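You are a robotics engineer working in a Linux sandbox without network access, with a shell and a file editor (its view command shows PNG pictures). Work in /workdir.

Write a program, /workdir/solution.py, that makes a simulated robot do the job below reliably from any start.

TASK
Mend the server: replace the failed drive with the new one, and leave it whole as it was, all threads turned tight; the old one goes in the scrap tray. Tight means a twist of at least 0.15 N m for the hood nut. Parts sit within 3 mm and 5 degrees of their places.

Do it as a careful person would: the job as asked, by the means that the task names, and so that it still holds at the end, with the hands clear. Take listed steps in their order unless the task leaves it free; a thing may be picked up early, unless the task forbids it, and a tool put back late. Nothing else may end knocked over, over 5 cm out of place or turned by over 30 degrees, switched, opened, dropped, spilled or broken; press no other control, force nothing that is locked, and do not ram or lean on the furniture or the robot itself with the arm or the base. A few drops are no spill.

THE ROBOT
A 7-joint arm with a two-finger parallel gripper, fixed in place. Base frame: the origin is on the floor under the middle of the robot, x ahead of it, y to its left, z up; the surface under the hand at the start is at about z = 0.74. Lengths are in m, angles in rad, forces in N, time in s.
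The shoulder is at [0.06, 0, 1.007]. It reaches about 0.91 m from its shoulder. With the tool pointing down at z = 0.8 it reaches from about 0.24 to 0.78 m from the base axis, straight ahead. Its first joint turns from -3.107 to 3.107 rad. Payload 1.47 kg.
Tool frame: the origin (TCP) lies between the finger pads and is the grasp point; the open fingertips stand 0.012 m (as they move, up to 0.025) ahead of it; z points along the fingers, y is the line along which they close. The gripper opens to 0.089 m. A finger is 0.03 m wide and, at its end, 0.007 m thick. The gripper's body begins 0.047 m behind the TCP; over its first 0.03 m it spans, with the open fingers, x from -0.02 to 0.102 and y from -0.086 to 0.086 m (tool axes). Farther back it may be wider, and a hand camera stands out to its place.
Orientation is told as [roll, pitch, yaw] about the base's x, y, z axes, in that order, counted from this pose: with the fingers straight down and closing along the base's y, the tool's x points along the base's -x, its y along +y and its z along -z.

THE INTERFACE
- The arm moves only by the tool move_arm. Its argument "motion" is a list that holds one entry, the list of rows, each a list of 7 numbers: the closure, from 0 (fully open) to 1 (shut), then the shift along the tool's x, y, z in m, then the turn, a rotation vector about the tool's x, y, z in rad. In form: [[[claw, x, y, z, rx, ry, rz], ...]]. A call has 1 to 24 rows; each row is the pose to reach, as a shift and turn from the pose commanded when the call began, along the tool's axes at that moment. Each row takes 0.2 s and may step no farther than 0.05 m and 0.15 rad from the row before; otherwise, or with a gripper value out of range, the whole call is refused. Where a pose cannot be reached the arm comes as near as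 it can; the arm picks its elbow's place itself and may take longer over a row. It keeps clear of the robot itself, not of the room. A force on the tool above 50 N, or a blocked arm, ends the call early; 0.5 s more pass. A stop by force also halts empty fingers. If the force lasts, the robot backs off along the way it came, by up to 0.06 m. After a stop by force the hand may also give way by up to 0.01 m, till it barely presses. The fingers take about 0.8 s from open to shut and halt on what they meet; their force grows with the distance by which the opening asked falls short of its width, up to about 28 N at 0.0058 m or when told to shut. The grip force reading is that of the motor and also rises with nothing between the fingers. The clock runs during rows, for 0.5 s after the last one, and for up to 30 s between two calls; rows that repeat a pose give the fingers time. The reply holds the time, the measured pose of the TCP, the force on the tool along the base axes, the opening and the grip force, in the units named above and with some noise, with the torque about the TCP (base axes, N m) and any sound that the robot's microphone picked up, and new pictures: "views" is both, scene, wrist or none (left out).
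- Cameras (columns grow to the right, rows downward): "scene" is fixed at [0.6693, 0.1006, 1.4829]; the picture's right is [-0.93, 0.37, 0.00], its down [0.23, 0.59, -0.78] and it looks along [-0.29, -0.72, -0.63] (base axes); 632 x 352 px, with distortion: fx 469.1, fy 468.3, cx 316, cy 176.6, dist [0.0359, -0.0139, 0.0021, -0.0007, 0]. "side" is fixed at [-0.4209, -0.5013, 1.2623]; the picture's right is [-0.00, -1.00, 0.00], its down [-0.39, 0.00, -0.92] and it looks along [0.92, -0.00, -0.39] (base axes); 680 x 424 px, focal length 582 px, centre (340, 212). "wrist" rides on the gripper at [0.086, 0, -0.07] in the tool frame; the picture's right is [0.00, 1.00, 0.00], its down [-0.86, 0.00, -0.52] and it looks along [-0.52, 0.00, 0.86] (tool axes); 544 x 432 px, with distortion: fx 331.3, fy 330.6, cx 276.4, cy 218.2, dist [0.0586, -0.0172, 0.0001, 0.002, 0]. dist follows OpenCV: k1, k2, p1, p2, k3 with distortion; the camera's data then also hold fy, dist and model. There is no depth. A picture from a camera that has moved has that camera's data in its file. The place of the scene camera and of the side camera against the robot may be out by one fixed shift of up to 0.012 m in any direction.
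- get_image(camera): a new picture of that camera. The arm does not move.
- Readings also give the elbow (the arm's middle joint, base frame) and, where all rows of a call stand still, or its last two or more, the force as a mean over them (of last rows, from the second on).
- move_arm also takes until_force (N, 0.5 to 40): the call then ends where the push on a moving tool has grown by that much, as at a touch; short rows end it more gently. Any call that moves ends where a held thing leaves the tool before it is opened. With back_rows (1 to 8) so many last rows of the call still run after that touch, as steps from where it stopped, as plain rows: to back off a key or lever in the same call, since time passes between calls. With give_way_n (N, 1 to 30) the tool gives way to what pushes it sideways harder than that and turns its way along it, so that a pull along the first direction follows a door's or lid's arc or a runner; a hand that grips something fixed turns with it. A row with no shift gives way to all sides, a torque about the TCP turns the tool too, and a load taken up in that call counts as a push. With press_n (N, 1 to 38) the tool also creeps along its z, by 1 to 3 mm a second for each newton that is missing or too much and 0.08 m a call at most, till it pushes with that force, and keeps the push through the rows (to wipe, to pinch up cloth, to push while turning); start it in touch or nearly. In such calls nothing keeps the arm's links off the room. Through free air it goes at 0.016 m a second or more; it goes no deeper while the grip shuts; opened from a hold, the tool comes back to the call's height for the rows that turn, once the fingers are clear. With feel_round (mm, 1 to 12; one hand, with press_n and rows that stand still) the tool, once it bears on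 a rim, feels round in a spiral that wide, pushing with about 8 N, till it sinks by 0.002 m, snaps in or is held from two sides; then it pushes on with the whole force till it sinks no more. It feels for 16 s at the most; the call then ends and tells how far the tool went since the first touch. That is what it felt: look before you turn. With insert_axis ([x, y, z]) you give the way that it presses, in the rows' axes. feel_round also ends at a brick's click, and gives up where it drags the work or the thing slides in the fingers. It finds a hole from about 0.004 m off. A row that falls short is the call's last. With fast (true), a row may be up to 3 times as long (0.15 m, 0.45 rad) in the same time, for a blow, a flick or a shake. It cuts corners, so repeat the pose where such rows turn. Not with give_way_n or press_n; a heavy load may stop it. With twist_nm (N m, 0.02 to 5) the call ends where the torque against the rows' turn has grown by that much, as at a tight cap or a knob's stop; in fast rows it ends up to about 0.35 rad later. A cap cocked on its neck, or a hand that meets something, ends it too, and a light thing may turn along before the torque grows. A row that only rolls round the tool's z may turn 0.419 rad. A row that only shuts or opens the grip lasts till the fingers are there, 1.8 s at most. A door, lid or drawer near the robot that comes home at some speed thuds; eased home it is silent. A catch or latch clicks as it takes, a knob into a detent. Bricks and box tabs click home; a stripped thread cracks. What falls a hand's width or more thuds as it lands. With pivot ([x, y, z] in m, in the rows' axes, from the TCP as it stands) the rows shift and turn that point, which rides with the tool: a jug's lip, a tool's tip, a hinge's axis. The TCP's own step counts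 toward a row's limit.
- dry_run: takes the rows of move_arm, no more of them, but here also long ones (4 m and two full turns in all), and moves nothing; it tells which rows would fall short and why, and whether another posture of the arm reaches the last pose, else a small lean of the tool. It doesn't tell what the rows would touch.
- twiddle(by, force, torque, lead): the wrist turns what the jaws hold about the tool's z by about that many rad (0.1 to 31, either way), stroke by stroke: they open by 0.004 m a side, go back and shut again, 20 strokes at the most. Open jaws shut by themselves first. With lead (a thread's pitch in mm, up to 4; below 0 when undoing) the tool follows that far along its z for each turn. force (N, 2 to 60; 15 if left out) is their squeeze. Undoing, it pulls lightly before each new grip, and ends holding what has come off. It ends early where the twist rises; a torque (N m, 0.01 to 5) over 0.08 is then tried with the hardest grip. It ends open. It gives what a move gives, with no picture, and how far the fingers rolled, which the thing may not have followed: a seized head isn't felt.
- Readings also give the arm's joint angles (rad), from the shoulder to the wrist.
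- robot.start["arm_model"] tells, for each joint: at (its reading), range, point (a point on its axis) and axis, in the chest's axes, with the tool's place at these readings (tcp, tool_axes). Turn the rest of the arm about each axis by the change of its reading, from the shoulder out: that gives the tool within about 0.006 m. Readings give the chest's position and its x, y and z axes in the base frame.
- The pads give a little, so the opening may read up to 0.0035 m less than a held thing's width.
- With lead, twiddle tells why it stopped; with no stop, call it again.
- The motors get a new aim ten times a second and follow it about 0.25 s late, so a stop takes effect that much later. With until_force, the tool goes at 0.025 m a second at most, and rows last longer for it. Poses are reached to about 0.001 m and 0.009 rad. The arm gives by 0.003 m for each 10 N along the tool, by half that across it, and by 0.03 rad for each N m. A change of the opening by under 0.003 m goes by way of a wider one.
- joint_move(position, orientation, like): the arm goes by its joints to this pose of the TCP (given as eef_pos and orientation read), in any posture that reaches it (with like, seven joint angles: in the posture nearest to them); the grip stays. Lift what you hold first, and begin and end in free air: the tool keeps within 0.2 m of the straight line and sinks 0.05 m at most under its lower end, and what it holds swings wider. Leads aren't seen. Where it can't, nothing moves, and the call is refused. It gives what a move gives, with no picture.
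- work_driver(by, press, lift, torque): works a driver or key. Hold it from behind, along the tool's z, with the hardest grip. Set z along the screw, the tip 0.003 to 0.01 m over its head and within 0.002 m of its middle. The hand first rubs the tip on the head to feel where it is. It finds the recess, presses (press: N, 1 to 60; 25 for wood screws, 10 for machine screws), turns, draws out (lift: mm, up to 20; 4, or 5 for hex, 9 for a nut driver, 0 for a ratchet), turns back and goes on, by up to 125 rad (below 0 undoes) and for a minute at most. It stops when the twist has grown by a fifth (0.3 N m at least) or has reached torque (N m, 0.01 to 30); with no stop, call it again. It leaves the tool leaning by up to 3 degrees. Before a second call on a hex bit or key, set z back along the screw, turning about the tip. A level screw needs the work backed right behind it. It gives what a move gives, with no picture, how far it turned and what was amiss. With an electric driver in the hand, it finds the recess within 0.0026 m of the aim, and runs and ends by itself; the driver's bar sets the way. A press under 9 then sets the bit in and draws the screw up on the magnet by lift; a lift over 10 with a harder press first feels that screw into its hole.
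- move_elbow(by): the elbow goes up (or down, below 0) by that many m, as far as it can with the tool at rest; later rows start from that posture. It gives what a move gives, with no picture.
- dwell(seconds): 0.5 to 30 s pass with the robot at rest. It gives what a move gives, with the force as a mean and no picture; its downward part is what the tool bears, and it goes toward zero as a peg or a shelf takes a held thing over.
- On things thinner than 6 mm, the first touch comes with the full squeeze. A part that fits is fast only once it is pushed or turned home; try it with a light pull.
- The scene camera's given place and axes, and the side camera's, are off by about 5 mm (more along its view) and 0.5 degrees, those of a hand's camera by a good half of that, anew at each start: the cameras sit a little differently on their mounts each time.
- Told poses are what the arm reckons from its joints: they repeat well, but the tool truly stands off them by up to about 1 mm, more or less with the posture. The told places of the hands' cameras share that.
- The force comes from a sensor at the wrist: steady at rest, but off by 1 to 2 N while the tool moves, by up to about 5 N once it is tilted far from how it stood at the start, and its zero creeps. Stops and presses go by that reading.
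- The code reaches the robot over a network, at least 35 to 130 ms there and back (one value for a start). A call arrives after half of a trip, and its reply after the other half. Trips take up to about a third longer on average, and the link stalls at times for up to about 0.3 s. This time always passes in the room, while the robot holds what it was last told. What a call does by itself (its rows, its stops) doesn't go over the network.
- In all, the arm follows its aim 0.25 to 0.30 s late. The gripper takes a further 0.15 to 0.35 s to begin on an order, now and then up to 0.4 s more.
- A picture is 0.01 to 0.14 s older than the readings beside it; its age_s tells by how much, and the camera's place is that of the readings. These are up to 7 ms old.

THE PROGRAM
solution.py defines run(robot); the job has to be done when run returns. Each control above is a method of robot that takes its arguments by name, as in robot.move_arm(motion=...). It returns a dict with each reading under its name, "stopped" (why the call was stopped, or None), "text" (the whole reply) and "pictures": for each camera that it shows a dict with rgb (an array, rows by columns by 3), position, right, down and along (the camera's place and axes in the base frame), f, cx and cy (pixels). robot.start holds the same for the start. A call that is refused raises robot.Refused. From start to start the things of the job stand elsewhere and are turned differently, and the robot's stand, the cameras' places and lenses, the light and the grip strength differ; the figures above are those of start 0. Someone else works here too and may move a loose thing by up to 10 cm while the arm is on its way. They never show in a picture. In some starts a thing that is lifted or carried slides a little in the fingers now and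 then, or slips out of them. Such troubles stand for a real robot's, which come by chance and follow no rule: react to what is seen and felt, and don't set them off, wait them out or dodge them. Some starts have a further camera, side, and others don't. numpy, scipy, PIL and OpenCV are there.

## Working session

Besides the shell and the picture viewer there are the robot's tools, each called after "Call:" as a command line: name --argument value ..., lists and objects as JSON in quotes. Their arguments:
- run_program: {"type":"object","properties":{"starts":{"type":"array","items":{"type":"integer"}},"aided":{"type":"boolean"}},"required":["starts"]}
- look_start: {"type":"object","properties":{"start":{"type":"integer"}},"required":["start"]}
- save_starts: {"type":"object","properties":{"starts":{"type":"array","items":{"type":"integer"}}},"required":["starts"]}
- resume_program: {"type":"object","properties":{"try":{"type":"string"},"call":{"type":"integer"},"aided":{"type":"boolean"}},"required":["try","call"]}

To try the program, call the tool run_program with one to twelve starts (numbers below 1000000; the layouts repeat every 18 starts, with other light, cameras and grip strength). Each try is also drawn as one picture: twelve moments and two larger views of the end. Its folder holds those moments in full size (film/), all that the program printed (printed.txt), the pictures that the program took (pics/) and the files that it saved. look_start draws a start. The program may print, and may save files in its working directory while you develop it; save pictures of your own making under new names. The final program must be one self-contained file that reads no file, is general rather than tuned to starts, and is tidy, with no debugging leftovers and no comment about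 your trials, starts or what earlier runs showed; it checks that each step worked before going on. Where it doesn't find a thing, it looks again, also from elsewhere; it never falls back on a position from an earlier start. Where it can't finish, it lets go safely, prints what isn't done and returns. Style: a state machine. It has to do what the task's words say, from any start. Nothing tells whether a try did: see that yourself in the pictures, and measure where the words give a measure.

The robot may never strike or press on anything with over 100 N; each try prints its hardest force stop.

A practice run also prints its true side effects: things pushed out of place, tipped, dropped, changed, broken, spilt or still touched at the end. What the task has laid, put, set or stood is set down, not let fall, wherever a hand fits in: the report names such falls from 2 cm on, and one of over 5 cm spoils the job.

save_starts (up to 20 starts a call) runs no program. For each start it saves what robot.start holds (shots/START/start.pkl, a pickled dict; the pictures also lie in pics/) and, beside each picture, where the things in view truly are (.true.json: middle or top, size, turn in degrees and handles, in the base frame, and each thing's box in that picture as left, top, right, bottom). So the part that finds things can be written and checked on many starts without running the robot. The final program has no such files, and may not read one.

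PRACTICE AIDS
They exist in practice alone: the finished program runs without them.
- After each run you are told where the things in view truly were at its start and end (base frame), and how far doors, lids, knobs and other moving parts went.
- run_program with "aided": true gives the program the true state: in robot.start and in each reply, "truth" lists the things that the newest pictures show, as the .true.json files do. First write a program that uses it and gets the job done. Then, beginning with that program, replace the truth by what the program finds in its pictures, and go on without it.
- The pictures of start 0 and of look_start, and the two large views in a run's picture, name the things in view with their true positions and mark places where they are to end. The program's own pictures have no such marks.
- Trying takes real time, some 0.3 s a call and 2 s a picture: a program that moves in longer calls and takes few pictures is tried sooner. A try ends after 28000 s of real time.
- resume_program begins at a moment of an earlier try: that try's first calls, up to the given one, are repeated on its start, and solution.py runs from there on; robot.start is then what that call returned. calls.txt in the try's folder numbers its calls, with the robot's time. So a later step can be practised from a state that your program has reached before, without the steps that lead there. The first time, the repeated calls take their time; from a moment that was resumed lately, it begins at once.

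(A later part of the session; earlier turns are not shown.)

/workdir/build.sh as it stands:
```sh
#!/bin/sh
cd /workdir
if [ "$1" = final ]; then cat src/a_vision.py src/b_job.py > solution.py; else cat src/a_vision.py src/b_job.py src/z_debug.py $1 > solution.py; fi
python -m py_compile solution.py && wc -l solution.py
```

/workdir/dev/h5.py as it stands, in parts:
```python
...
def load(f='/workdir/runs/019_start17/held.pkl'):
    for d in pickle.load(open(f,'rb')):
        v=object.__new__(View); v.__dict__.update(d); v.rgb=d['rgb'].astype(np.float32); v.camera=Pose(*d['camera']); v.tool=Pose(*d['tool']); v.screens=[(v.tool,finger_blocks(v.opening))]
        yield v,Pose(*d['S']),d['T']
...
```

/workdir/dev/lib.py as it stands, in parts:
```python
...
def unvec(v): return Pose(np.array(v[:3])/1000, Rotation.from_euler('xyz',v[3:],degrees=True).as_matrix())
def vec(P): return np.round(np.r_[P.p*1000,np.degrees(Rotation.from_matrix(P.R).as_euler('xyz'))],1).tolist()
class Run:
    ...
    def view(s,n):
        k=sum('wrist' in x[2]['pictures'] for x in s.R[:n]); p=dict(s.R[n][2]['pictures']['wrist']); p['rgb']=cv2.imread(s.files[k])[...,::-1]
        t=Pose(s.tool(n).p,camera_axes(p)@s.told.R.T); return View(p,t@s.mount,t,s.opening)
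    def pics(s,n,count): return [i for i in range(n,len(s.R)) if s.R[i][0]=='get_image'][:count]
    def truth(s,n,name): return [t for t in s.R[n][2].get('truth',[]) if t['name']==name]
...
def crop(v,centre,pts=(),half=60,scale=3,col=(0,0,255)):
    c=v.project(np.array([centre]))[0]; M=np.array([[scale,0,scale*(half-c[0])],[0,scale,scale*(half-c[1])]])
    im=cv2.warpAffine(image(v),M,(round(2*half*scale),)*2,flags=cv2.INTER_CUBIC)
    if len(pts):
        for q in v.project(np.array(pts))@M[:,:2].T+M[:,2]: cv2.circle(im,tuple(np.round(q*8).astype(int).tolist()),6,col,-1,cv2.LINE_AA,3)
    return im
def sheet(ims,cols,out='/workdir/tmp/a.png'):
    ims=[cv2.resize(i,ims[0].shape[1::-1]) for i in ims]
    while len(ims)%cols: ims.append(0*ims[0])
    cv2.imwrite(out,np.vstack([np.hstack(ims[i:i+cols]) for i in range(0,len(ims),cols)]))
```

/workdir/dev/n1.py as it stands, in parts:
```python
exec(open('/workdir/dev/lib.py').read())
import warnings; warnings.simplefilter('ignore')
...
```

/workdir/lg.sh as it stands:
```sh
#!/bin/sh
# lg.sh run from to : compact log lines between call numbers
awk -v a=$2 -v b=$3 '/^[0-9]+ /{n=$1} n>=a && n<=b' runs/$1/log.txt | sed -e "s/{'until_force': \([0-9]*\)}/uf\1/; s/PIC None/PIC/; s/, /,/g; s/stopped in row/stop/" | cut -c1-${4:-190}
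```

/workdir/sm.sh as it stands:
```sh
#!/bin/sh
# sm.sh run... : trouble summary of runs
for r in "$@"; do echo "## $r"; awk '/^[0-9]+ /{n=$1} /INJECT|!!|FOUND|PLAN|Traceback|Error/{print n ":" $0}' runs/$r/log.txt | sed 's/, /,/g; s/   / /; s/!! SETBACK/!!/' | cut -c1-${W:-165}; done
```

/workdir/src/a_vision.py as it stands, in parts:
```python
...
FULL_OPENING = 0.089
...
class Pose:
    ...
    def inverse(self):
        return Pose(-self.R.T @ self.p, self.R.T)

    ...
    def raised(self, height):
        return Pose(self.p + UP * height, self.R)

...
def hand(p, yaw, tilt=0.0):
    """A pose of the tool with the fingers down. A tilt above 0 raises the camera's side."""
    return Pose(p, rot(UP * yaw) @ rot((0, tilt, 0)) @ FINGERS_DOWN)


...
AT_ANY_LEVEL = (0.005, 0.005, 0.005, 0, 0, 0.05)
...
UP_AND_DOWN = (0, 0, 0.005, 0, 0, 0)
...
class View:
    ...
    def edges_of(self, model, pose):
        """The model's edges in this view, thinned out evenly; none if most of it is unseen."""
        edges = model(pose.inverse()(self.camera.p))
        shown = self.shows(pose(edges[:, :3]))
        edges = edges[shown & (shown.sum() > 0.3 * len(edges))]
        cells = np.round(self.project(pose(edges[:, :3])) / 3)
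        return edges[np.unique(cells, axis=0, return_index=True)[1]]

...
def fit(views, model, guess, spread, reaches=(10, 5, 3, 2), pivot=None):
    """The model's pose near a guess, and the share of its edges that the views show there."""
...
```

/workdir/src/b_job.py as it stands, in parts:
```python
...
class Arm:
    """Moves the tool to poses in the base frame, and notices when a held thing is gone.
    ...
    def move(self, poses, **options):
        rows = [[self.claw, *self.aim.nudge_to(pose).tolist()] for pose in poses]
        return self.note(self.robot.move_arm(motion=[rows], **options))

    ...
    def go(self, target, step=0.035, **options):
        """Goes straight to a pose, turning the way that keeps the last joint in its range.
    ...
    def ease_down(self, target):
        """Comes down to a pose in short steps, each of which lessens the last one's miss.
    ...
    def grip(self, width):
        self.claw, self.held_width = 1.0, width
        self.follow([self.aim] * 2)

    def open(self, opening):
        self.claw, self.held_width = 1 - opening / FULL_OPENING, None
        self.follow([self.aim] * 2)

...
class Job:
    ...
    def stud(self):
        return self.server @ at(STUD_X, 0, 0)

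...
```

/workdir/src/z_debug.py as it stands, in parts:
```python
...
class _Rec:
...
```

Call:
run_program --starts '[204,205,206,207,208,209,210,211,212,213,214,215]'

```text
start 204: the program ran to its end; ended at 642 s after 181 calls; force stops 0; side effects: none; picture: runs/023_start204/film.png
truly, at the start (base frame, m): server hood middle [0.477, -0.477, 0.879], turned -135.0 degrees; drive middle [0.385, -0.625, 0.81], turned -135.0 degrees; hood nut middle [0.434, -0.519, 0.899], turned -135.0 degrees; scrap tray top [0.222, -0.632, 0.752], turned -45.0 degrees
truly, at the end (base frame, m): server hood middle [0.477, -0.477, 0.879], turned -135.0 degrees; drive middle [0.478, -0.475, 0.822], turned -135.0 degrees; hood nut middle [0.434, -0.519, 0.899], turned -156.0 degrees; failed drive middle [0.224, -0.633, 0.76], turned 162.0 degrees; scrap tray top [0.222, -0.632, 0.752], turned -45.0 degrees; server middle [0.477, -0.477, 0.825], turned -135.0 degrees; brown work board middle [0.462, -0.463, 0.761], turned -135.0 degrees; scrap tray middle [0.222, -0.632, 0.762], turned -45.0 degrees; leaflet middle [0.747, -0.698, 0.873], turned -137.0 degrees
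Job done.

start 205: the program ran to its end; ended at 652 s after 183 calls; force stops 0; side effects: none; picture: runs/023_start205/film.png
truly, at the start (base frame, m): server hood middle [0.441, -0.371, 0.879], turned -135.0 degrees; drive middle [0.349, -0.519, 0.81], turned -135.0 degrees; hood nut middle [0.399, -0.413, 0.899], turned -135.0 degrees; scrap tray top [0.187, -0.526, 0.752], turned -45.0 degrees; server middle [0.441, -0.371, 0.825], turned -135.0 degrees; brown work board middle [0.427, -0.356, 0.761], turned -135.0 degrees
truly, at the end (base frame, m): server hood middle [0.441, -0.371, 0.879], turned -135.0 degrees; hood nut middle [0.398, -0.413, 0.899], turned -149.0 degrees; failed drive middle [0.188, -0.529, 0.76], turned 131.0 degrees; scrap tray top [0.187, -0.526, 0.752], turned -45.0 degrees; server middle [0.441, -0.37, 0.825], turned -135.0 degrees; brown work board middle [0.427, -0.356, 0.761], turned -135.0 degrees; scrap tray middle [0.187, -0.526, 0.762], turned -45.0 degrees; leaflet middle [0.744, -0.539, 0.873], turned -139.0 degrees
Job done.

start 206: the program ran to its end; ended at 651 s after 181 calls; force stops 0; side effects: none; picture: runs/023_start206/film.png
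truly, at the start (base frame, m): server hood middle [0.441, -0.441, 0.879], turned -135.0 degrees; drive middle [0.349, -0.59, 0.81], turned -135.0 degrees; hood nut middle [0.399, -0.484, 0.899], turned -135.0 degrees; scrap tray top [0.318, -0.679, 0.752], turned 136.0 degrees; server middle [0.441, -0.441, 0.825], turned -135.0 degrees
truly, at the end (base frame, m): server hood middle [0.441, -0.442, 0.879], turned -135.0 degrees; drive middle [0.442, -0.44, 0.822], turned -135.0 degrees; hood nut middle [0.398, -0.484, 0.899], turned -162.0 degrees; failed drive middle [0.32, -0.68, 0.76], turned 67.0 degrees; scrap tray top [0.318, -0.679, 0.752], turned 136.0 degrees; server middle [0.441, -0.441, 0.825], turned -135.0 degrees; brown work board middle [0.427, -0.427, 0.761], turned -135.0 degrees; scrap tray middle [0.318, -0.679, 0.762], turned 136.0 degrees; leaflet middle [0.709, -0.633, 0.873], turned -126.0 degrees
Job done.

start 207: the program ran to its end; ended at 697 s after 204 calls; force stops 0; side effects: none; picture: runs/023_start207/film.png
truly, at the start (base frame, m): server hood middle [0.477, -0.477, 0.879], turned -135.0 degrees; drive middle [0.385, -0.625, 0.81], turned -135.0 degrees; hood nut middle [0.434, -0.519, 0.899], turned -135.0 degrees; scrap tray top [0.222, -0.632, 0.752], turned -45.0 degrees; scrap tray middle [0.222, -0.632, 0.762], turned -45.0 degrees
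truly, at the end (base frame, m): server hood middle [0.477, -0.477, 0.879], turned -135.0 degrees; drive middle [0.478, -0.475, 0.822], turned -136.0 degrees; hood nut middle [0.434, -0.519, 0.899], turned -148.0 degrees; failed drive middle [0.224, -0.634, 0.76], turned 155.0 degrees; scrap tray top [0.222, -0.632, 0.752], turned -45.0 degrees; server middle [0.476, -0.477, 0.825], turned -135.0 degrees; brown work board middle [0.462, -0.463, 0.761], turned -135.0 degrees; scrap tray middle [0.222, -0.632, 0.762], turned -45.0 degrees; leaflet middle [0.758, -0.659, 0.873], turned -137.0 degrees
Trying to fetch the new drive: the part isn't in the fingers
Job done.

start 208: the program ran to its end; ended at 648 s after 182 calls; force stops 0; side effects: none; picture: runs/023_start208/film.png
truly, at the start (base frame, m): server hood middle [0.477, -0.406, 0.879], turned -135.0 degrees; drive middle [0.385, -0.554, 0.81], turned -135.0 degrees; hood nut middle [0.434, -0.448, 0.899], turned -135.0 degrees; scrap tray top [0.222, -0.561, 0.752], turned -45.0 degrees; server middle [0.477, -0.406, 0.825], turned -135.0 degrees; scrap tray middle [0.222, -0.561, 0.762], turned -45.0 degrees; brown work board middle [0.462, -0.392, 0.761], turned -135.0 degrees
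truly, at the end (base frame, m): server hood middle [0.477, -0.406, 0.879], turned -135.0 degrees; drive middle [0.478, -0.405, 0.822], turned -135.0 degrees; hood nut middle [0.434, -0.448, 0.899], turned -160.0 degrees; failed drive middle [0.223, -0.563, 0.76], turned 137.0 degrees; scrap tray top [0.222, -0.562, 0.752], turned -45.0 degrees; server middle [0.477, -0.406, 0.825], turned -135.0 degrees; brown work board middle [0.462, -0.392, 0.761], turned -135.0 degrees; scrap tray middle [0.222, -0.562, 0.762], turned -45.0 degrees; leaflet middle [0.652, -0.716, 0.873], turned -136.0 degrees
Job done.

start 209: the program ran to its end; ended at 675 s after 190 calls; force stops 0; side effects: none; picture: runs/023_start209/film.png
truly, at the start (base frame, m): server hood middle [0.512, -0.441, 0.879], turned -135.0 degrees; drive middle [0.42, -0.59, 0.81], turned -135.0 degrees; hood nut middle [0.469, -0.484, 0.899], turned -135.0 degrees; scrap tray top [0.257, -0.597, 0.752], turned -45.0 degrees; server middle [0.512, -0.441, 0.825], turned -135.0 degrees; brown work board middle [0.498, -0.427, 0.761], turned -135.0 degrees
truly, at the end (base frame, m): server hood middle [0.512, -0.441, 0.879], turned -135.0 degrees; drive middle [0.513, -0.44, 0.822], turned -135.0 degrees; hood nut middle [0.469, -0.484, 0.899], turned -167.0 degrees; failed drive middle [0.257, -0.598, 0.76], turned 132.0 degrees; scrap tray top [0.257, -0.597, 0.752], turned -45.0 degrees; server middle [0.512, -0.441, 0.825], turned -135.0 degrees; brown work board middle [0.498, -0.427, 0.761], turned -135.0 degrees; scrap tray middle [0.257, -0.597, 0.762], turned -45.0 degrees; leaflet middle [0.704, -0.715, 0.873], turned -135.0 degrees
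Trying to put the hood aside: the part isn't in the fingers
Trying to lift the hood off: the arm doesn't reach
Job done.

start 210: the program ran to its end; ended at 650 s after 185 calls; force stops 0; side effects: none; picture: runs/023_start210/film.png
truly, at the start (base frame, m): server hood middle [0.406, -0.477, 0.879], turned -135.0 degrees; drive middle [0.314, -0.625, 0.81], turned -135.0 degrees; hood nut middle [0.363, -0.519, 0.899], turned -135.0 degrees; scrap tray top [0.151, -0.632, 0.752], turned -45.0 degrees; server middle [0.406, -0.477, 0.825], turned -135.0 degrees; brown work board middle [0.392, -0.462, 0.761], turned -135.0 degrees
truly, at the end (base frame, m): server hood middle [0.406, -0.477, 0.879], turned -135.0 degrees; drive middle [0.407, -0.475, 0.822], turned -135.0 degrees; hood nut middle [0.364, -0.519, 0.899], turned -162.0 degrees; failed drive middle [0.153, -0.634, 0.76], turned 142.0 degrees; scrap tray top [0.151, -0.632, 0.752], turned -45.0 degrees; server middle [0.406, -0.477, 0.825], turned -135.0 degrees; brown work board middle [0.392, -0.462, 0.761], turned -135.0 degrees; scrap tray middle [0.151, -0.632, 0.762], turned -45.0 degrees; leaflet middle [0.654, -0.631, 0.873], turned -132.0 degrees
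Job done.

start 211: the program ran to its end; ended at 641 s after 182 calls; force stops 0; side effects: none; picture: runs/023_start211/film.png
truly, at the start (base frame, m): server hood middle [0.477, -0.406, 0.879], turned -135.0 degrees; drive middle [0.385, -0.554, 0.81], turned -135.0 degrees; hood nut middle [0.434, -0.448, 0.899], turned -135.0 degrees; scrap tray top [0.222, -0.561, 0.752], turned -45.0 degrees; server middle [0.477, -0.406, 0.825], turned -135.0 degrees
truly, at the end (base frame, m): server hood middle [0.476, -0.406, 0.879], turned -135.0 degrees; drive middle [0.478, -0.405, 0.822], turned -135.0 degrees; hood nut middle [0.434, -0.448, 0.899], turned -160.0 degrees; failed drive middle [0.224, -0.562, 0.76], turned 154.0 degrees; scrap tray top [0.222, -0.561, 0.752], turned -45.0 degrees; server middle [0.476, -0.406, 0.825], turned -135.0 degrees; brown work board middle [0.462, -0.392, 0.761], turned -135.0 degrees; scrap tray middle [0.222, -0.561, 0.762], turned -45.0 degrees; leaflet middle [0.754, -0.571, 0.873], turned -131.0 degrees
Job done.

start 212: the program ran to its end; ended at 661 s after 195 calls; force stops 0; side effects: none; picture: runs/023_start212/film.png
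truly, at the start (base frame, m): server hood middle [0.406, -0.406, 0.879], turned -135.0 degrees; drive middle [0.314, -0.554, 0.81], turned -135.0 degrees; hood nut middle [0.363, -0.448, 0.899], turned -135.0 degrees; scrap tray top [0.151, -0.561, 0.752], turned -45.0 degrees; server middle [0.406, -0.406, 0.825], turned -135.0 degrees; brown work board middle [0.392, -0.392, 0.761], turned -135.0 degrees; scrap tray middle [0.151, -0.561, 0.762], turned -45.0 degrees
truly, at the end (base frame, m): server hood middle [0.406, -0.406, 0.879], turned -135.0 degrees; drive middle [0.407, -0.404, 0.822], turned -135.0 degrees; hood nut middle [0.363, -0.448, 0.899], turned -155.0 degrees; failed drive middle [0.152, -0.563, 0.76], turned 145.0 degrees; scrap tray top [0.151, -0.561, 0.752], turned -45.0 degrees; server middle [0.406, -0.406, 0.825], turned -135.0 degrees; brown work board middle [0.392, -0.392, 0.761], turned -135.0 degrees; leaflet middle [0.595, -0.641, 0.873], turned -141.0 degrees; scrap tray middle [0.151, -0.561, 0.762], turned -45.0 degrees
Trying to fetch the hood: the hood has moved
Job done.

start 213: the program ran to its end; ended at 675 s after 202 calls; force stops 0; side effects: none; picture: runs/023_start213/film.png
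truly, at the start (base frame, m): server hood middle [0.477, -0.406, 0.879], turned -135.0 degrees; drive middle [0.385, -0.554, 0.81], turned -135.0 degrees; hood nut middle [0.434, -0.448, 0.899], turned -135.0 degrees; scrap tray top [0.222, -0.561, 0.752], turned -45.0 degrees; scrap tray middle [0.222, -0.561, 0.762], turned -45.0 degrees; server middle [0.477, -0.406, 0.825], turned -135.0 degrees
truly, at the end (base frame, m): server hood middle [0.477, -0.406, 0.879], turned -135.0 degrees; drive middle [0.478, -0.404, 0.822], turned -135.0 degrees; hood nut middle [0.434, -0.448, 0.899], turned -177.0 degrees; failed drive middle [0.222, -0.562, 0.76], turned 140.0 degrees; scrap tray top [0.222, -0.561, 0.752], turned -45.0 degrees; server middle [0.476, -0.406, 0.825], turned -135.0 degrees; brown work board middle [0.462, -0.392, 0.761], turned -135.0 degrees; scrap tray middle [0.222, -0.561, 0.762], turned -45.0 degrees; leaflet middle [0.648, -0.688, 0.873], turned -138.0 degrees
Trying to fetch the nut: the nut isn't where it should be
Job done.

start 214: the program ran to its end; ended at 653 s after 184 calls; force stops 0; side effects: none; picture: runs/023_start214/film.png
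truly, at the start (base frame, m): server hood middle [0.406, -0.335, 0.879], turned -135.0 degrees; drive middle [0.314, -0.484, 0.81], turned -135.0 degrees; hood nut middle [0.363, -0.378, 0.899], turned -135.0 degrees; scrap tray top [0.151, -0.491, 0.752], turned -45.0 degrees; scrap tray middle [0.151, -0.491, 0.762], turned -45.0 degrees
truly, at the end (base frame, m): server hood middle [0.406, -0.336, 0.879], turned -135.0 degrees; drive middle [0.407, -0.334, 0.822], turned -135.0 degrees; hood nut middle [0.363, -0.378, 0.899], turned -159.0 degrees; failed drive middle [0.153, -0.492, 0.76], turned 158.0 degrees; scrap tray top [0.151, -0.491, 0.752], turned -45.0 degrees; server middle [0.406, -0.335, 0.825], turned -135.0 degrees; brown work board middle [0.392, -0.321, 0.761], turned -135.0 degrees; scrap tray middle [0.151, -0.491, 0.762], turned -45.0 degrees; leaflet middle [0.617, -0.563, 0.873], turned -145.0 degrees
Job done.

start 215: the program ran to its end; ended at 651 s after 184 calls; force stops 0; side effects: none; picture: runs/023_start215/film.png
truly, at the start (base frame, m): server hood middle [0.335, -0.406, 0.879], turned -135.0 degrees; drive middle [0.243, -0.554, 0.81], turned -135.0 degrees; hood nut middle [0.293, -0.448, 0.899], turned -135.0 degrees; scrap tray top [0.08, -0.561, 0.752], turned -45.0 degrees; server middle [0.335, -0.406, 0.825], turned -135.0 degrees; brown work board middle [0.321, -0.392, 0.761], turned -135.0 degrees
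truly, at the end (base frame, m): server hood middle [0.335, -0.406, 0.879], turned -135.0 degrees; drive middle [0.337, -0.405, 0.822], turned -134.0 degrees; hood nut middle [0.293, -0.448, 0.899], turned -156.0 degrees; failed drive middle [0.082, -0.563, 0.76], turned 145.0 degrees; scrap tray top [0.081, -0.561, 0.752], turned -45.0 degrees; server middle [0.335, -0.406, 0.825], turned -135.0 degrees; brown work board middle [0.321, -0.392, 0.761], turned -135.0 degrees; scrap tray middle [0.081, -0.561, 0.762], turned -45.0 degrees; leaflet middle [0.602, -0.602, 0.873], turned -140.0 degrees
Job done.
```

```bash
cd /workdir && ./sm.sh 023_start207 023_start209 023_start212 023_start213 && n=$(awk '/^[0-9]+ /{n=$1} /doesn.t reach/{print n}' runs/023_start209/log.txt) && ./lg.sh 023_start209 $((n-4)) $((n+4)) 260; python - <<'EOF'
import cv2,numpy as np,glob
ims=[]
for s in (205,206):
    im=cv2.imread(f'/workdir/runs/023_start{s}/film.png'); ims.append(im[600:,708:1212])
cv2.imwrite('/workdir/tmp/a.png',np.hstack(ims))
EOF
grep -A14 '== press_new' runs/023_start205/log.txt | cut -c1-150 | grep -i 'see\|FORCE\|heard'
```

```text
## 023_start207
106:!! fetch_new_drive the part isn't in the fingers
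117: FOUND new drive 0.75 tilt 0 yaw 0 [168,40,-80]
## 023_start209
64:!! park_hood the part isn't in the fingers
67:!! lift_hood the arm doesn't reach
77: FOUND hood 0.99 tilt 0 yaw 0 [-220,-20,-109]
## 023_start212
139:!! fetch_hood the hood has moved
## 023_start213
160:!! fetch_nut the nut isn't where it should be
171: FOUND nut 0.88 tilt 0 yaw 0 [75,-147,-133]
63 move 2  287.9 [0.6563,-0.2684,1.0144] [0.0,0.012,0.78] F [-0.3,0.3,-2.2] w 0.014 J [-0.3,0.8,-0.3,1.9] 
64 move 6 uf10 293.0 [0.6568,-0.2685,0.9085] [-0.002,0.012,0.78] F [-0.5,0.6,0.1] w 0.0 J [-0.2,0.7,-0.3,1.8] heard: thud; stop 4: the held thing left the tool; the commanded pose is now the measured one
!! SETBACK park_hood the part isn't in the fingers
65 move 2  294.6 [0.6562,-0.2686,0.9081] [0.0,0.012,0.78] F [-0.47,0.15,0.17] w 0.0288 J [-0.2,0.7,-0.3,1.8] 
== lift_hood
66 move 2  296.5 [0.6563,-0.2686,0.9081] [0.0,0.012,0.78] F [-0.44,0.18,0.16] w 0.0885 J [-0.2,0.7,-0.3,1.8] 
67 move 9  298.7 [0.656,-0.2684,1.054] [-0.002,0.012,0.78] F [-0.6,0.0,0.0] w 0.0885 J [-0.4,0.9,-0.3,1.9] out of reach,approached as far as the arm can: row 8 (row 8: the arm is stretched; short by 0.01 m and 0.0 rad)
!! SETBACK lift_hood the arm doesn't reach
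== lift_hood
68 move 2  299.7 [0.6558,-0.2682,1.0539] [0.0,0.012,0.78] F [-0.42,-0.06,-0.03] w 0.0885 J [-0.4,0.9,-0.3,1.9] 
69 move 2  300.6 [0.6545,-0.2683,1.0562] [-0.002,0.012,0.78] F [-0.4,0.4,-0.1] w 0.0885 J [-0.4,0.9,-0.3,1.9] out of reach,approached as far as the arm can: row 1 (row 1: the arm is stretched; short by 0.009 m and 0.0 rad)
70 move 15  304.2 [0.5782,-0.1542,1.0654] [0.004,0.452,2.362] F [-0.6,0.1,0.6] w 0.0885 J [-0.1,-0.1,-0.1,0.7] 
71 PIC
122 move 2 {'until_force': 10} 400.4 [0.4426, -0.3691, 0.9386] [-0.002, 0.0, 2.362] F [0.2, 0.7, 0.7] w 0.0 J [-1.0, 0.2, 0.3, 0.1] 
123 move 8 {'until_force': 4} 402.6 [0.4429, -0.3692, 0.9128] [-0.002, 0.0, 2.362] F [0.2, 0.1, 0.5] w 0.0 J [-1.0, 0.3, 0.3, 0.1] 
124 move 14 {'until_force': 10} 405.6 [0.4431, -0.3695, 0.9087] [-0.002, 0.0, 2.362] F [0.0, 0.3, 0.7] w 0.0 J [-1.0, 0.3, 0.3, 0.1] stopped in row 12
   see open server 0.96 [0.1, 0.5, 0.0, 0.0, 0.0, -0.0] other 0.11
```

View /workdir/tmp/a.png

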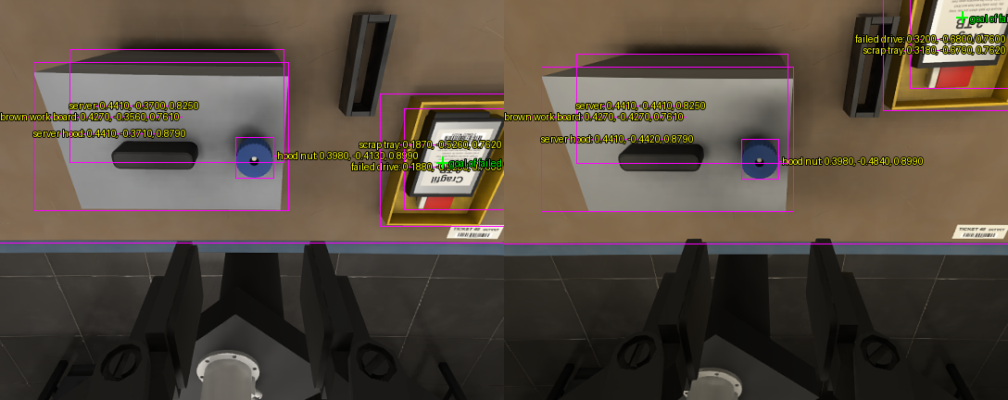

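```bash
cd /workdir && cat runs/*/printed.txt | grep -i '^Trying' | sort | uniq -c | sort -rn | head -40; ls runs | wc -l; for f in runs/0{18,20,21,23}_*/log.txt; do grep -h 'see open server 0' $f | awk '{gsub(/[][,]/," "); if ($5*$5+$6*$6>9) print "server moved", $0}'; done; ls runs/023_start213; grep -v '^Trying\|Job done' runs/023_start213/printed.txt | head
```

```text
     28 Trying to lay it in the scrap tray: the scrap tray isn't where it should be
     14 Trying to pull the failed drive: the failed drive isn't to be seen
     12 Trying to fetch the nut: the nut isn't to be seen
     11 Trying to put the nut aside: the nut doesn't show in the hand
     11 Trying to lift a part that lies awkwardly: there is no free place on the board
     11 Trying to fetch the nut: the nut lies awkwardly
     10 Trying to unscrew the hood nut: the nut isn't where it should be
      7 Trying to put the nut aside: the part isn't in the fingers
      7 Trying to put the hood aside: the part isn't in the fingers
      7 Trying to put it in the empty bay: the drive doesn't go into its bay
      7 Trying to pull the failed drive: the failed drive lies awkwardly
      7 Trying to fetch the new drive: the part isn't in the fingers
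      7 Trying to fetch the new drive: the new drive lies awkwardly
      7 Trying to fetch the hood: the hood isn't to be seen
      5 Trying to set it on the stud: the nut doesn't show in the hand
      5 Trying to lay it in the scrap tray: the failed drive doesn't show in the hand
      5 Trying to fetch the new drive: it found no way there; nothing moved
      4 Trying to lay it in the scrap tray: the part isn't in the fingers
      4 Trying to lay it in the scrap tray: row 1 steps farther than a row can; nothing moved
      4 Trying to fetch the hood: the hood isn't where it should be
      3 Trying to unscrew the hood nut: the nut lies awkwardly
      3 Trying to lift the hood off: the hood isn't where it should be
      3 Trying to fetch the nut: the part isn't in the fingers
      3 Trying to fetch the nut: the nut isn't where it should be
      3 Trying to fetch the hood: the part isn't in the fingers
      2 Trying to set that part down better: the part isn't in the fingers
      2 Trying to set that part down better: the failed drive doesn't reach the board
      2 Trying to set it on the stud: the part isn't in the fingers
      2 Trying to put the nut aside: nothing of the right width is in the fingers
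      2 Trying to pull the failed drive: the part isn't in the fingers
      2 Trying to lift the hood off: the part isn't in the fingers
      2 Trying to lift the hood off: nothing of the right width is in the fingers
      2 Trying to fetch the hood: nothing of the right width is in the fingers
      1 Trying to set that part down better: the arm was stopped on its way
      1 Trying to set it on the stud: nothing of the right width is in the fingers
      1 Trying to put the hood back on: the part isn't in the fingers
      1 Trying to put it in the empty bay: the new drive has moved
      1 Trying to lift the hood off: the arm was stopped on its way
      1 Trying to lift the hood off: the arm doesn't reach
      1 Trying to lift a part that lies awkwardly: the part isn't in the fingers
94
calls.txt
film
film.png
log.txt
pics
printed.txt
rec.pkl
snap.pkl
solution.py
```

```bash
cd /workdir && grep -l crack runs/*/log.txt | wc -l; grep twid runs/023_start204/log.txt | cut -c1-420; python - <<'EOF'
import pickle
R=pickle.load(open('/workdir/runs/023_start204/rec.pkl','rb'))
print([r[2]['text'] for r in R if r[0]=='twiddle'][-1])
EOF
for f in runs/023_*/log.txt; do grep 'see nut' $f | tail -1 | cut -c1-70; done; grep -h 'heard' runs/023_*/log.txt | sed 's/.*heard: //; s/;.*//' | sort | uniq -c
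```

```text
0
27 twid 0 {'by': -31, 'lead': -1, 'force': 20} 105.2 [0.4342, -0.5199, 0.9184] [0.002, -0.01, -1.126] F [0.05, -0.08, -0.35] w 0.038 J [-1.1, 0.6, 0.2, -2.9] fingers rolled: -15.359; strokes: 6
29 twid 0 {'by': -31, 'lead': -1, 'force': 20} 180.6 [0.4341, -0.5192, 0.9212] [-0.005, -0.007, -1.295] F [-0.07, -0.1, -0.27] w 0.038 J [-1.1, 0.6, 0.2, -2.7] fingers rolled: -15.533; strokes: 6
31 twid 0 {'by': -31, 'lead': -1, 'force': 20} 227.1 [0.4341, -0.5194, 0.9267] [-0.002, -0.005, -1.295] F [0.3, 0.1, -0.5] w 0.0252 J [-1.1, 0.6, 0.2, -2.7] fingers rolled: -9.425; strokes: 4; stopped: it has come off its thread and is still held
172 twid 0 {'by': 31, 'lead': 1, 'force': 20, 'torque': 0.25} 537.8 [0.4339, -0.5195, 0.9204] [0.002, -0.016, -0.96] F [0.83, -0.18, -0.6] w 0.038 J [-0.4, 0.8, -0.8, 2.9] fingers rolled: 19.024; strokes: 7
174 twid 0 {'by': 31, 'lead': 1, 'force': 20, 'torque': 0.25} 600.7 [0.4332, -0.5191, 0.9183] [0.01, -0.007, -0.792] F [1.05, -0.08, -0.5] w 0.038 J [-0.5, 0.8, -0.7, 2.7] fingers rolled: 15.533; strokes: 6
176 twid 0 {'by': 31, 'lead': 1, 'force': 20, 'torque': 0.25} 636.8 [0.4341, -0.5194, 0.9205] [0.0, -0.009, 2.772] F [1.16, 0.19, -0.51] w 0.0387 J [-0.8, 0.6, -0.1, -0.6] fingers rolled: 3.613; strokes: 4; stopped: the twist at the wrist rose to the torque asked for
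t: 636.8
eef_pos: [0.4341, -0.5194, 0.9205]
orientation: [0.0, -0.009, 2.772]
force: [1.2, 0.1, -0.6]
mean force: [1.16, 0.19, -0.51]
moment: [-0.03, 0.2, -0.01]
opening: 0.0387
gripper_force: 0.1
joint angles: [-0.848, 0.648, -0.145, 1.271, 0.087, 1.237, -0.621]
elbow: [0.1991, -0.168, 1.2099]
chest position: [0.0001, -0.0001, 1.0068]
chest axes: [[1.0, 0.0, 0.0], [0.0, 1.0, 0.0], [0.0, 0.0, 1.0]]
fingers rolled: 3.613
strokes: 4
stopped: the twist at the wrist rose to the torque asked for
   see nut 0.90 [60.2, -0.1, 17.8, 0.0, 0.0, -0.0] other 0.00
   see nut 0.88 [59.7, -0.2, 18.2, 0.0, 0.0, -0.0] other 0.00
   see nut 0.86 [60.0, -0.3, 18.0, 0.0, 0.0, -0.0] other 0.00
   see nut 0.86 [60.1, -0.0, 17.4, 0.0, 0.0, -0.0] other 0.00
   see nut 0.87 [60.2, -0.1, 17.7, 0.0, 0.0, 0.0] other 0.00
   see nut 0.63 [59.5, 0.0, 18.1, 0.0, 0.0, 0.0] other 0.00
   see nut 0.91 [60.1, 0.0, 17.6, 0.0, 0.0, 0.0] other 0.00
   see nut 0.91 [60.1, -0.0, 17.9, 0.0, 0.0, 0.0] other 0.00
   see nut 0.92 [60.1, -0.4, 18.0, 0.0, 0.0, 0.0] other 0.00
   see nut 0.92 [60.1, 0.0, 18.1, 0.0, 0.0, -0.0] other 0.00
   see nut 0.94 [60.1, -0.7, 18.8, 0.0, 0.0, 0.0] other 0.00
   see nut 0.88 [59.3, 0.4, 18.2, 0.0, 0.0, 0.0] other 0.00
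     14 pop
      4 pop, pop
     12 snap
      1 thud
```

```bash
cd /workdir && for f in runs/023_start20[4-9]/log.txt; do awk '/^==/{s=$2} /heard/{match($0,/heard: [a-z, ]*/); printf "%s:%s | ", s, substr($0,RSTART+7,RLENGTH-7)} END{print ""}' $f; done; python - <<'EOF'
exec(open('/workdir/dev/lib.py').read())
ims=[]
for name in ('023s209','023s208'):
    r=Run(name); n=[i for i,x in enumerate(r.R) if x[0]=='get_image'][-1]; v=r.view(n)
    S=r.server
    for m in re.findall(r'see open server \d.\d\d (\[.*?\])',r.log): S=S@unvec(eval(m))
    P=S@unvec(eval(re.findall(r'see nut \d.\d\d (\[.*?\])',r.log)[-1]))
    ims.append(crop(v,P.p,P(v.edges_of(nut,P)[:,:3]),45,5))
    print([ (round(s,2),vec(P.inverse()@Q)[:3]) for Q,s in (fit([v],nut,P,sp) for sp in (UP_AND_DOWN,(0.0003,0.0003,0.005,0,0,0),AT_ANY_LEVEL))], re.findall(r'see stud.*',r.log))
sheet(ims,2)
EOF
```

```text
pull_old_drive:pop | insert_new_drive:snap | insert_new_drive:pop, pop | 
pull_old_drive:pop | insert_new_drive:snap | 
pull_old_drive:pop | insert_new_drive:snap | insert_new_drive:pop | 
pull_old_drive:pop | insert_new_drive:snap | 
pull_old_drive:pop | insert_new_drive:snap | 
park_hood:thud | pull_old_drive:pop | insert_new_drive:snap | insert_new_drive:pop | 
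[(np.float64(0.55), [0.0, 0.0, -0.0]), (np.float64(0.89), [0.6, 0.1, 0.2]), (np.float64(0.9), [0.6, 0.5, 0.7])] ['see stud 1.00 [59.5, 0.0, 12.8, 0.0, 0.0, 0.0] other 0.71']
[(np.float64(0.9), [0.0, 0.0, -0.1]), (np.float64(0.92), [-0.2, 0.2, 0.3]), (np.float64(0.91), [-0.2, 0.8, 1.1])] ['see stud 1.00 [60.2, -0.1, 12.8, 0.0, 0.0, 0.0] other 1.00']
```

View /workdir/tmp/a.png

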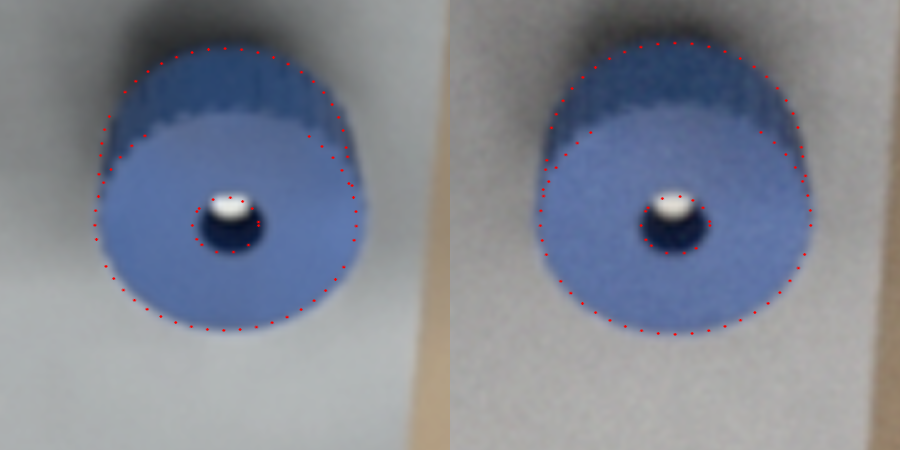

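```bash
cd /workdir && for s in 204 206 205; do echo "## $s"; awk '/== insert_new/{p=1} /== fetch_hood/{p=0} p' runs/023_start$s/log.txt | sed -e "s/{'until_force': \([0-9]*\)}/uf\1/; s/PIC None/PIC/; s/, /,/g; s/stopped in row/stop/; s/ J \[[^]]*\]//" | tail -n +9 | cut -c1-200; done; grep -h -B3 -A3 'pop' runs/023_start204/log.txt | head -8 | cut -c1-220
```

```text
## 204
112 move 7 uf4 376.3 [0.4722,-0.4697,0.9941] [-0.006,0.354,2.354] F [0.4,-0.1,-2.4] w 0.0099 
113 move 3 uf4 377.5 [0.4725,-0.4702,0.9884] [-0.006,0.354,2.354] F [0.7,-0.1,-2.6] w 0.0099 
114 move 23 uf5 382.6 [0.4716,-0.4698,0.9006] [-0.006,0.354,2.354] F [0.3,0.0,-2.7] w 0.0099 
115 move 16 uf12 386.4 [0.4718,-0.4699,0.8947] [-0.004,0.354,2.354] F [0.4,-0.1,0.1] w 0.0099 heard: snap; stop 16: FORCE
116 move 2  387.8 [0.4718,-0.4699,0.8947] [-0.004,0.354,2.354] F [0.6,-0.16,-0.32] w 0.0177 heard: pop,pop
== press_new_drive
117 move 5  389.3 [0.4713,-0.4702,0.957] [-0.004,0.354,2.354] F [0.6,-0.1,-0.5] w 0.0177 
118 move 2  390.7 [0.4713,-0.4702,0.9571] [-0.004,0.354,2.354] F [0.56,-0.17,-0.32] w 0.0 
119 move 4  392.1 [0.4788,-0.4757,0.9572] [0.0,0.002,2.356] F [0.8,0.1,-0.2] w 0.0 
120 move 2 uf10 393.6 [0.4779,-0.4755,0.9382] [0.0,0.002,2.356] F [0.7,0.0,-0.3] w 0.0 
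121 move 8 uf4 395.8 [0.4786,-0.4751,0.9122] [0.0,0.002,2.356] F [0.8,-0.1,-0.3] w 0.0 
122 move 13 uf10 398.7 [0.4787,-0.4756,0.9089] [0.0,0.002,2.356] F [0.5,0.3,0.4] w 0.0 stop 12: FORCE
123 move 4  400.0 [0.478,-0.4754,0.9571] [0.0,0.004,2.356] F [0.7,-0.2,-0.2] w 0.0 
124 move 2  401.4 [0.4781,-0.4754,0.9571] [0.005,-0.005,2.356] F [0.7,-0.09,-0.35] w 0.0299 
125 move 4  402.8 [0.4412,-0.4408,1.0171] [-0.003,0.349,2.362] F [0.7,-0.2,-0.3] w 0.0299 
126 PIC
   see open server 0.96 [0.3,-0.0,0.0,0.0,0.0,-0.1] other 0.13
## 206
112 move 7 uf4 381.3 [0.4368,-0.4337,0.9945] [0.002,0.353,2.353] F [0.1,0.2,-1.9] w 0.0099 
113 move 3 uf4 382.6 [0.437,-0.4339,0.9883] [0.002,0.353,2.351] F [-0.2,0.0,-2.0] w 0.0099 
114 move 23 uf5 387.8 [0.4365,-0.4342,0.9003] [0.002,0.351,2.353] F [-0.4,0.1,-2.2] w 0.0099 
115 move 16 uf12 391.4 [0.4366,-0.4341,0.8947] [0.002,0.351,2.351] F [-0.2,0.4,0.5] w 0.0099 heard: snap; stop 15: FORCE
116 move 2  392.6 [0.4366,-0.4341,0.8946] [0.002,0.351,2.351] F [-0.3,0.19,0.06] w 0.0177 heard: pop
== press_new_drive
117 move 5  394.3 [0.4368,-0.4343,0.957] [0.002,0.351,2.351] F [-0.2,0.0,-0.2] w 0.0177 
118 move 2  395.7 [0.4368,-0.4343,0.9571] [0.002,0.351,2.351] F [-0.31,0.08,-0.13] w 0.0 
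119 move 4  397.1 [0.443,-0.4399,0.9572] [-0.002,-0.004,2.356] F [0.1,0.4,0.0] w 0.0 
120 move 2 uf10 398.7 [0.4426,-0.4398,0.9383] [-0.002,-0.004,2.356] F [-0.2,0.3,0.3] w 0.0 
121 move 8 uf4 401.0 [0.4426,-0.44,0.9121] [-0.002,-0.004,2.356] F [0.1,0.3,0.1] w 0.0 
122 move 13 uf10 403.8 [0.4429,-0.4399,0.9086] [0.005,0.0,2.356] F [-0.3,0.4,0.7] w 0.0 stop 11: FORCE
123 move 4  405.3 [0.4425,-0.4402,0.9573] [0.007,0.002,2.356] F [0.0,0.2,0.1] w 0.0 
124 move 2  406.9 [0.4425,-0.4402,0.9572] [0.005,0.002,2.356] F [-0.09,0.1,0.13] w 0.03 
125 move 4  408.4 [0.4035,-0.4047,1.0174] [-0.005,0.355,2.353] F [0.0,0.1,-0.4] w 0.03 
126 PIC
   see open server 0.92 [0.5,0.2,0.0,0.0,0.0,-0.1] other 0.13
## 205
114 move 7 uf4 382.9 [0.4365,-0.3634,0.9956] [-0.004,0.353,2.356] F [0.0,-0.1,-2.0] w 0.0101 
115 move 3 uf4 384.1 [0.4371,-0.3641,0.9895] [-0.002,0.351,2.36] F [0.4,-0.3,-1.5] w 0.0101 
116 move 23 uf5 389.3 [0.4367,-0.3641,0.9018] [-0.002,0.351,2.36] F [0.6,0.1,-1.5] w 0.0101 
117 move 16 uf12 393.0 [0.4371,-0.3637,0.8952] [0.0,0.349,2.361] F [0.7,-0.1,0.9] w 0.0101 heard: snap; stop 16: FORCE
118 move 2  394.4 [0.4371,-0.3637,0.8952] [0.0,0.349,2.361] F [0.37,-0.01,0.65] w 0.0177 
== press_new_drive
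119 move 5  396.0 [0.4372,-0.3636,0.9572] [0.0,0.351,2.36] F [0.3,-0.2,0.5] w 0.0177 
120 move 2  397.4 [0.4372,-0.3636,0.9572] [0.0,0.351,2.36] F [0.28,-0.07,0.46] w 0.0 
121 move 4  398.8 [0.4426,-0.3689,0.9574] [-0.002,0.0,2.362] F [0.4,-0.2,0.3] w 0.0 
122 move 2 uf10 400.4 [0.4426,-0.3691,0.9386] [-0.002,0.0,2.362] F [0.2,0.7,0.7] w 0.0 
123 move 8 uf4 402.6 [0.4429,-0.3692,0.9128] [-0.002,0.0,2.362] F [0.2,0.1,0.5] w 0.0 
124 move 14 uf10 405.6 [0.4431,-0.3695,0.9087] [-0.002,0.0,2.362] F [0.0,0.3,0.7] w 0.0 stop 12: FORCE
125 move 4  407.0 [0.4427,-0.3692,0.9574] [-0.002,0.0,2.362] F [0.4,0.2,0.6] w 0.0 
126 move 2  408.6 [0.4428,-0.3692,0.9574] [-0.002,0.0,2.362] F [0.53,0.21,0.45] w 0.03 
127 move 4  410.0 [0.4052,-0.3342,1.0179] [0.0,0.348,2.36] F [0.1,0.1,0.3] w 0.03 
128 PIC
   see open server 0.96 [0.1,0.5,0.0,0.0,0.0,-0.0] other 0.11
78 move 2 {'until_force': 4} 311.6 [0.4835, -0.4701, 0.8936] [0.002, -0.527, -2.358] F [0.7, 0.2, -0.4] w 0.0543 J [-0.5, 0.7, -0.2, -1.3] 
   take failed drive [-2.0, 0.0, -6.0, 0.0, 0.0, 0.0] w 0.04 off [-0.2, -0.0, 0.7, -0.1, 0.2, 0.1]
79 move 2  313.7 [0.4834, -0.4699, 0.8947] [0.002, -0.527, -2.358] F [0.67, 0.17, -0.41] w 0.04 J [-0.5, 0.7, -0.2, -1.3] 
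80 move 5  315.3 [0.4835, -0.4702, 0.9044] [0.002, -0.527, -2.358] F [0.7, 0.1, -2.7] w 0.04 J [-0.5, 0.7, -0.2, -1.3] heard: pop
81 move 17  319.2 [0.4834, -0.4706, 1.0609] [0.002, -0.527, -2.356] F [0.5, 0.2, -2.5] w 0.04 J [-0.5, 0.7, -0.2, -1.5] 
== scrap_old_drive
82 move 22  324.2 [0.331, -0.5014, 1.0608] [-0.005, 0.832, 2.356] F [0.7, 0.2, -2.7] w 0.04 J [-0.9, -0.1, -0.2, -0.9] 
--
```

```bash
cd /workdir && cat > tmp/exp_pull.py <<'EOF'
def run(robot):
    r=_Rec(robot); arm=Arm(r); arm.claw=1-arm.opening/FULL_OPENING
    near=np.linalg.norm(arm.pose.p[:2]-(0.4412,-0.4408))<0.01
    T=hand((0.4718,-0.4699,0.8947) if near else (0.4371,-0.3637,0.8952),2.355,0.352)
    arm.open(0.025); arm.go(T.raised(0.06)); arm.ease_down(T); arm.grip(0.01)
    for k in range(9):
        n=len(_REC); arm.move([arm.aim.raised(0.0008)]*4); x=_REC[-1][2]
        print(x['eef_pos'][2],x.get('mean force',x['force'])[2],re.findall('heard.*',x['text']),end=' | ')
import re
EOF
./build.sh tmp/exp_pull.py; grep -n 'heard' runs/023_start204/calls.txt | head -3; sed -n '124,127p' runs/023_start204/calls.txt | cut -c1-120
```

```text
1698 solution.py
124 401.4 s move_arm
125 402.8 s move_arm
126 402.8 s get_image
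127 404.9 s move_arm
```

Call:
resume_program --try "023_start204" --call 125 --aided true

```text
start 204: the program ran to its end; ended at 424 s after 15 calls; force stops 0; side effects: server drive is still touched; picture: runs/024_start204/film.png
truly, at the start (base frame, m): server hood middle [0.477, -0.477, 0.879], turned -135.0 degrees; drive middle [0.385, -0.625, 0.81], turned -135.0 degrees; hood nut middle [0.434, -0.519, 0.899], turned -135.0 degrees; scrap tray top [0.222, -0.632, 0.752], turned -45.0 degrees
truly, at the end (base frame, m): server hood middle [0.619, -0.307, 0.779], turned -135.0 degrees; drive middle [0.519, -0.434, 0.822], turned -135.0 degrees; drive middle [0.498, -0.455, 0.822], turned -135.0 degrees; drive middle [0.478, -0.476, 0.829], turned -135.0 degrees; drive middle [0.457, -0.496, 0.822], turned -135.0 degrees; hood nut middle [0.3, -0.513, 0.757], turned 166.0 degrees; failed drive middle [0.224, -0.633, 0.76], turned 162.0 degrees; scrap tray top [0.222, -0.632, 0.752], turned -45.0 degrees; server middle [0.477, -0.477, 0.825], turned -135.0 degrees; brown work board middle [0.462, -0.463, 0.761], turned -135.0 degrees; scrap tray middle [0.222, -0.632, 0.762], turned -45.0 degrees; leaflet middle [0.747, -0.698, 0.873], turned -137.0 degrees
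0.9014 -0.23 [] | 0.9015 -0.3 [] | 0.9015 -1.86 [] | 0.9015 -3.81 [] | 0.9015 -5.98 [] | 0.9077 -2.72 ['heard: pop'] | 0.9077 -3.5 [] | 0.9085 -3.42 [] | 0.9085 -3.34 [] |
```

Call:
resume_program --try "023_start205" --call 127 --aided true

```text
start 205: the program ran to its end; ended at 433 s after 15 calls; force stops 0; side effects: server drive is still touched; picture: runs/025_start205/film.png
truly, at the start (base frame, m): server hood middle [0.441, -0.371, 0.879], turned -135.0 degrees; drive middle [0.349, -0.519, 0.81], turned -135.0 degrees; hood nut middle [0.399, -0.413, 0.899], turned -135.0 degrees; scrap tray top [0.187, -0.526, 0.752], turned -45.0 degrees; server middle [0.441, -0.371, 0.825], turned -135.0 degrees; brown work board middle [0.427, -0.356, 0.761], turned -135.0 degrees
truly, at the end (base frame, m): server hood middle [0.583, -0.201, 0.779], turned -135.0 degrees; drive middle [0.484, -0.328, 0.822], turned -135.0 degrees; drive middle [0.463, -0.349, 0.822], turned -135.0 degrees; drive middle [0.443, -0.37, 0.83], turned -135.0 degrees; drive middle [0.422, -0.39, 0.822], turned -135.0 degrees; hood nut middle [0.264, -0.407, 0.757], turned 175.0 degrees; failed drive middle [0.188, -0.529, 0.76], turned 133.0 degrees; scrap tray top [0.187, -0.526, 0.752], turned -45.0 degrees; server middle [0.441, -0.371, 0.825], turned -135.0 degrees; brown work board middle [0.427, -0.356, 0.761], turned -135.0 degrees; scrap tray middle [0.187, -0.526, 0.762], turned -45.0 degrees; leaflet middle [0.744, -0.539, 0.873], turned -139.0 degrees
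0.9013 0.29 ['heard: snap'] | 0.9013 -1.05 [] | 0.9014 -2.76 [] | 0.9014 -4.39 [] | 0.9014 -5.96 [] | 0.9071 -1.28 ['heard: pop'] | 0.9071 -1.77 [] | 0.9086 -2.24 [] | 0.9096 -1.9 [] |
```

```bash
cd /workdir && for r in 024_start204 025_start205; do echo "## $r"; ./lg.sh $r 3 9 200; done; python - <<'EOF'
import pickle
R=pickle.load(open('/workdir/runs/023_start204/rec.pkl','rb'))
for n in (115,116,122): print(n,[l for l in R[n][2]['text'].split('\n') if not l.startswith(('chest','joint','elbow','orient'))])
EOF
```

```text
## 024_start204
3 move 12 uf4 408.3 [0.4714,-0.4701,0.9035] [0.002,0.349,2.354] F [0.6,0.0,-0.3] w 0.0247 J [-0.5,0.4,-0.4,-0.3] 
4 move 3 uf4 409.4 [0.4716,-0.4702,0.9015] [0.002,0.349,2.356] F [0.6,0.0,0.1] w 0.0247 J [-0.5,0.4,-0.4,-0.3] heard: snap; stop 3: FORCE
5 move 3 uf4 410.6 [0.4716,-0.4703,0.9015] [0.001,0.348,2.356] F [0.5,0.0,0.3] w 0.0247 J [-0.5,0.4,-0.4,-0.3] stop 3: FORCE
6 move 2  412.0 [0.472,-0.4699,0.9015] [0.0,0.349,2.356] F [1.2,0.32,0.03] w 0.0099 J [-0.5,0.4,-0.4,-0.3] 
7 move 4  413.3 [0.4719,-0.4702,0.9014] [-0.001,0.347,2.354] F [1.63,1.46,-0.23] w 0.0099 J [-0.5,0.4,-0.4,-0.3] 
8 move 4  414.7 [0.472,-0.4701,0.9015] [0.0,0.347,2.354] F [1.32,2.54,-0.3] w 0.0099 J [-0.5,0.4,-0.4,-0.3] 
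9 move 4  416.1 [0.472,-0.4701,0.9015] [0.0,0.347,2.354] F [1.6,2.39,-1.86] w 0.0099 J [-0.5,0.4,-0.4,-0.3] 
## 025_start205
3 move 12 uf4 415.6 [0.4367,-0.3638,0.9033] [0.004,0.351,2.353] F [0.1,0.0,0.5] w 0.0249 J [-1.0,0.1,0.3,0.1] 
4 move 3 uf4 416.8 [0.437,-0.364,0.9014] [0.003,0.349,2.353] F [0.3,-0.1,0.6] w 0.0249 J [-1.0,0.1,0.3,0.1] stop 3: FORCE
5 move 3 uf4 418.1 [0.4371,-0.364,0.9014] [0.003,0.349,2.353] F [-0.2,0.1,1.0] w 0.0249 J [-1.0,0.1,0.3,0.1] stop 3: FORCE
6 move 2  419.4 [0.4371,-0.3639,0.9012] [0.003,0.349,2.353] F [0.53,0.2,0.57] w 0.0101 J [-1.0,0.1,0.3,0.1] heard: pop
7 move 4  421.6 [0.4374,-0.3637,0.9013] [0.003,0.349,2.353] F [1.85,0.59,0.29] w 0.0101 J [-1.0,0.1,0.3,0.1] heard: snap
8 move 4  423.1 [0.4374,-0.3638,0.9013] [0.003,0.349,2.353] F [2.94,1.47,-1.05] w 0.0101 J [-1.0,0.1,0.3,0.1] 
9 move 4  424.4 [0.4374,-0.3638,0.9014] [0.003,0.348,2.353] F [3.57,0.95,-2.76] w 0.0101 J [-1.0,0.1,0.3,0.1] 
115 ['t: 386.4', 'eef_pos: [0.4718, -0.4699, 0.8947]', 'force: [0.4, -0.1, 0.1]', 'moment: [0.03, 0.13, -0.02]', 'opening: 0.0099', 'gripper_force: 27.8', 'heard: snap', "stopped in row 16: the force on the tool changed by as much as was asked; the commanded pose now lies on the row's line, as far along as the tool got"]
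116 ['t: 387.8', 'eef_pos: [0.4718, -0.4699, 0.8947]', 'force: [0.5, -0.2, -0.5]', 'mean force: [0.6, -0.16, -0.32]', 'moment: [0.0, 0.07, -0.01]', 'opening: 0.0177', 'gripper_force: 0.0', 'heard: pop, pop']
122 ['t: 398.7', 'eef_pos: [0.4787, -0.4756, 0.9089]', 'force: [0.5, 0.3, 0.4]', 'moment: [0.0, 0.13, 0.0]', 'opening: 0.0', 'gripper_force: 22.4', "stopped in row 12: the force on the tool changed by as much as was asked; the commanded pose now lies on the row's line, as far along as the tool got"]
```

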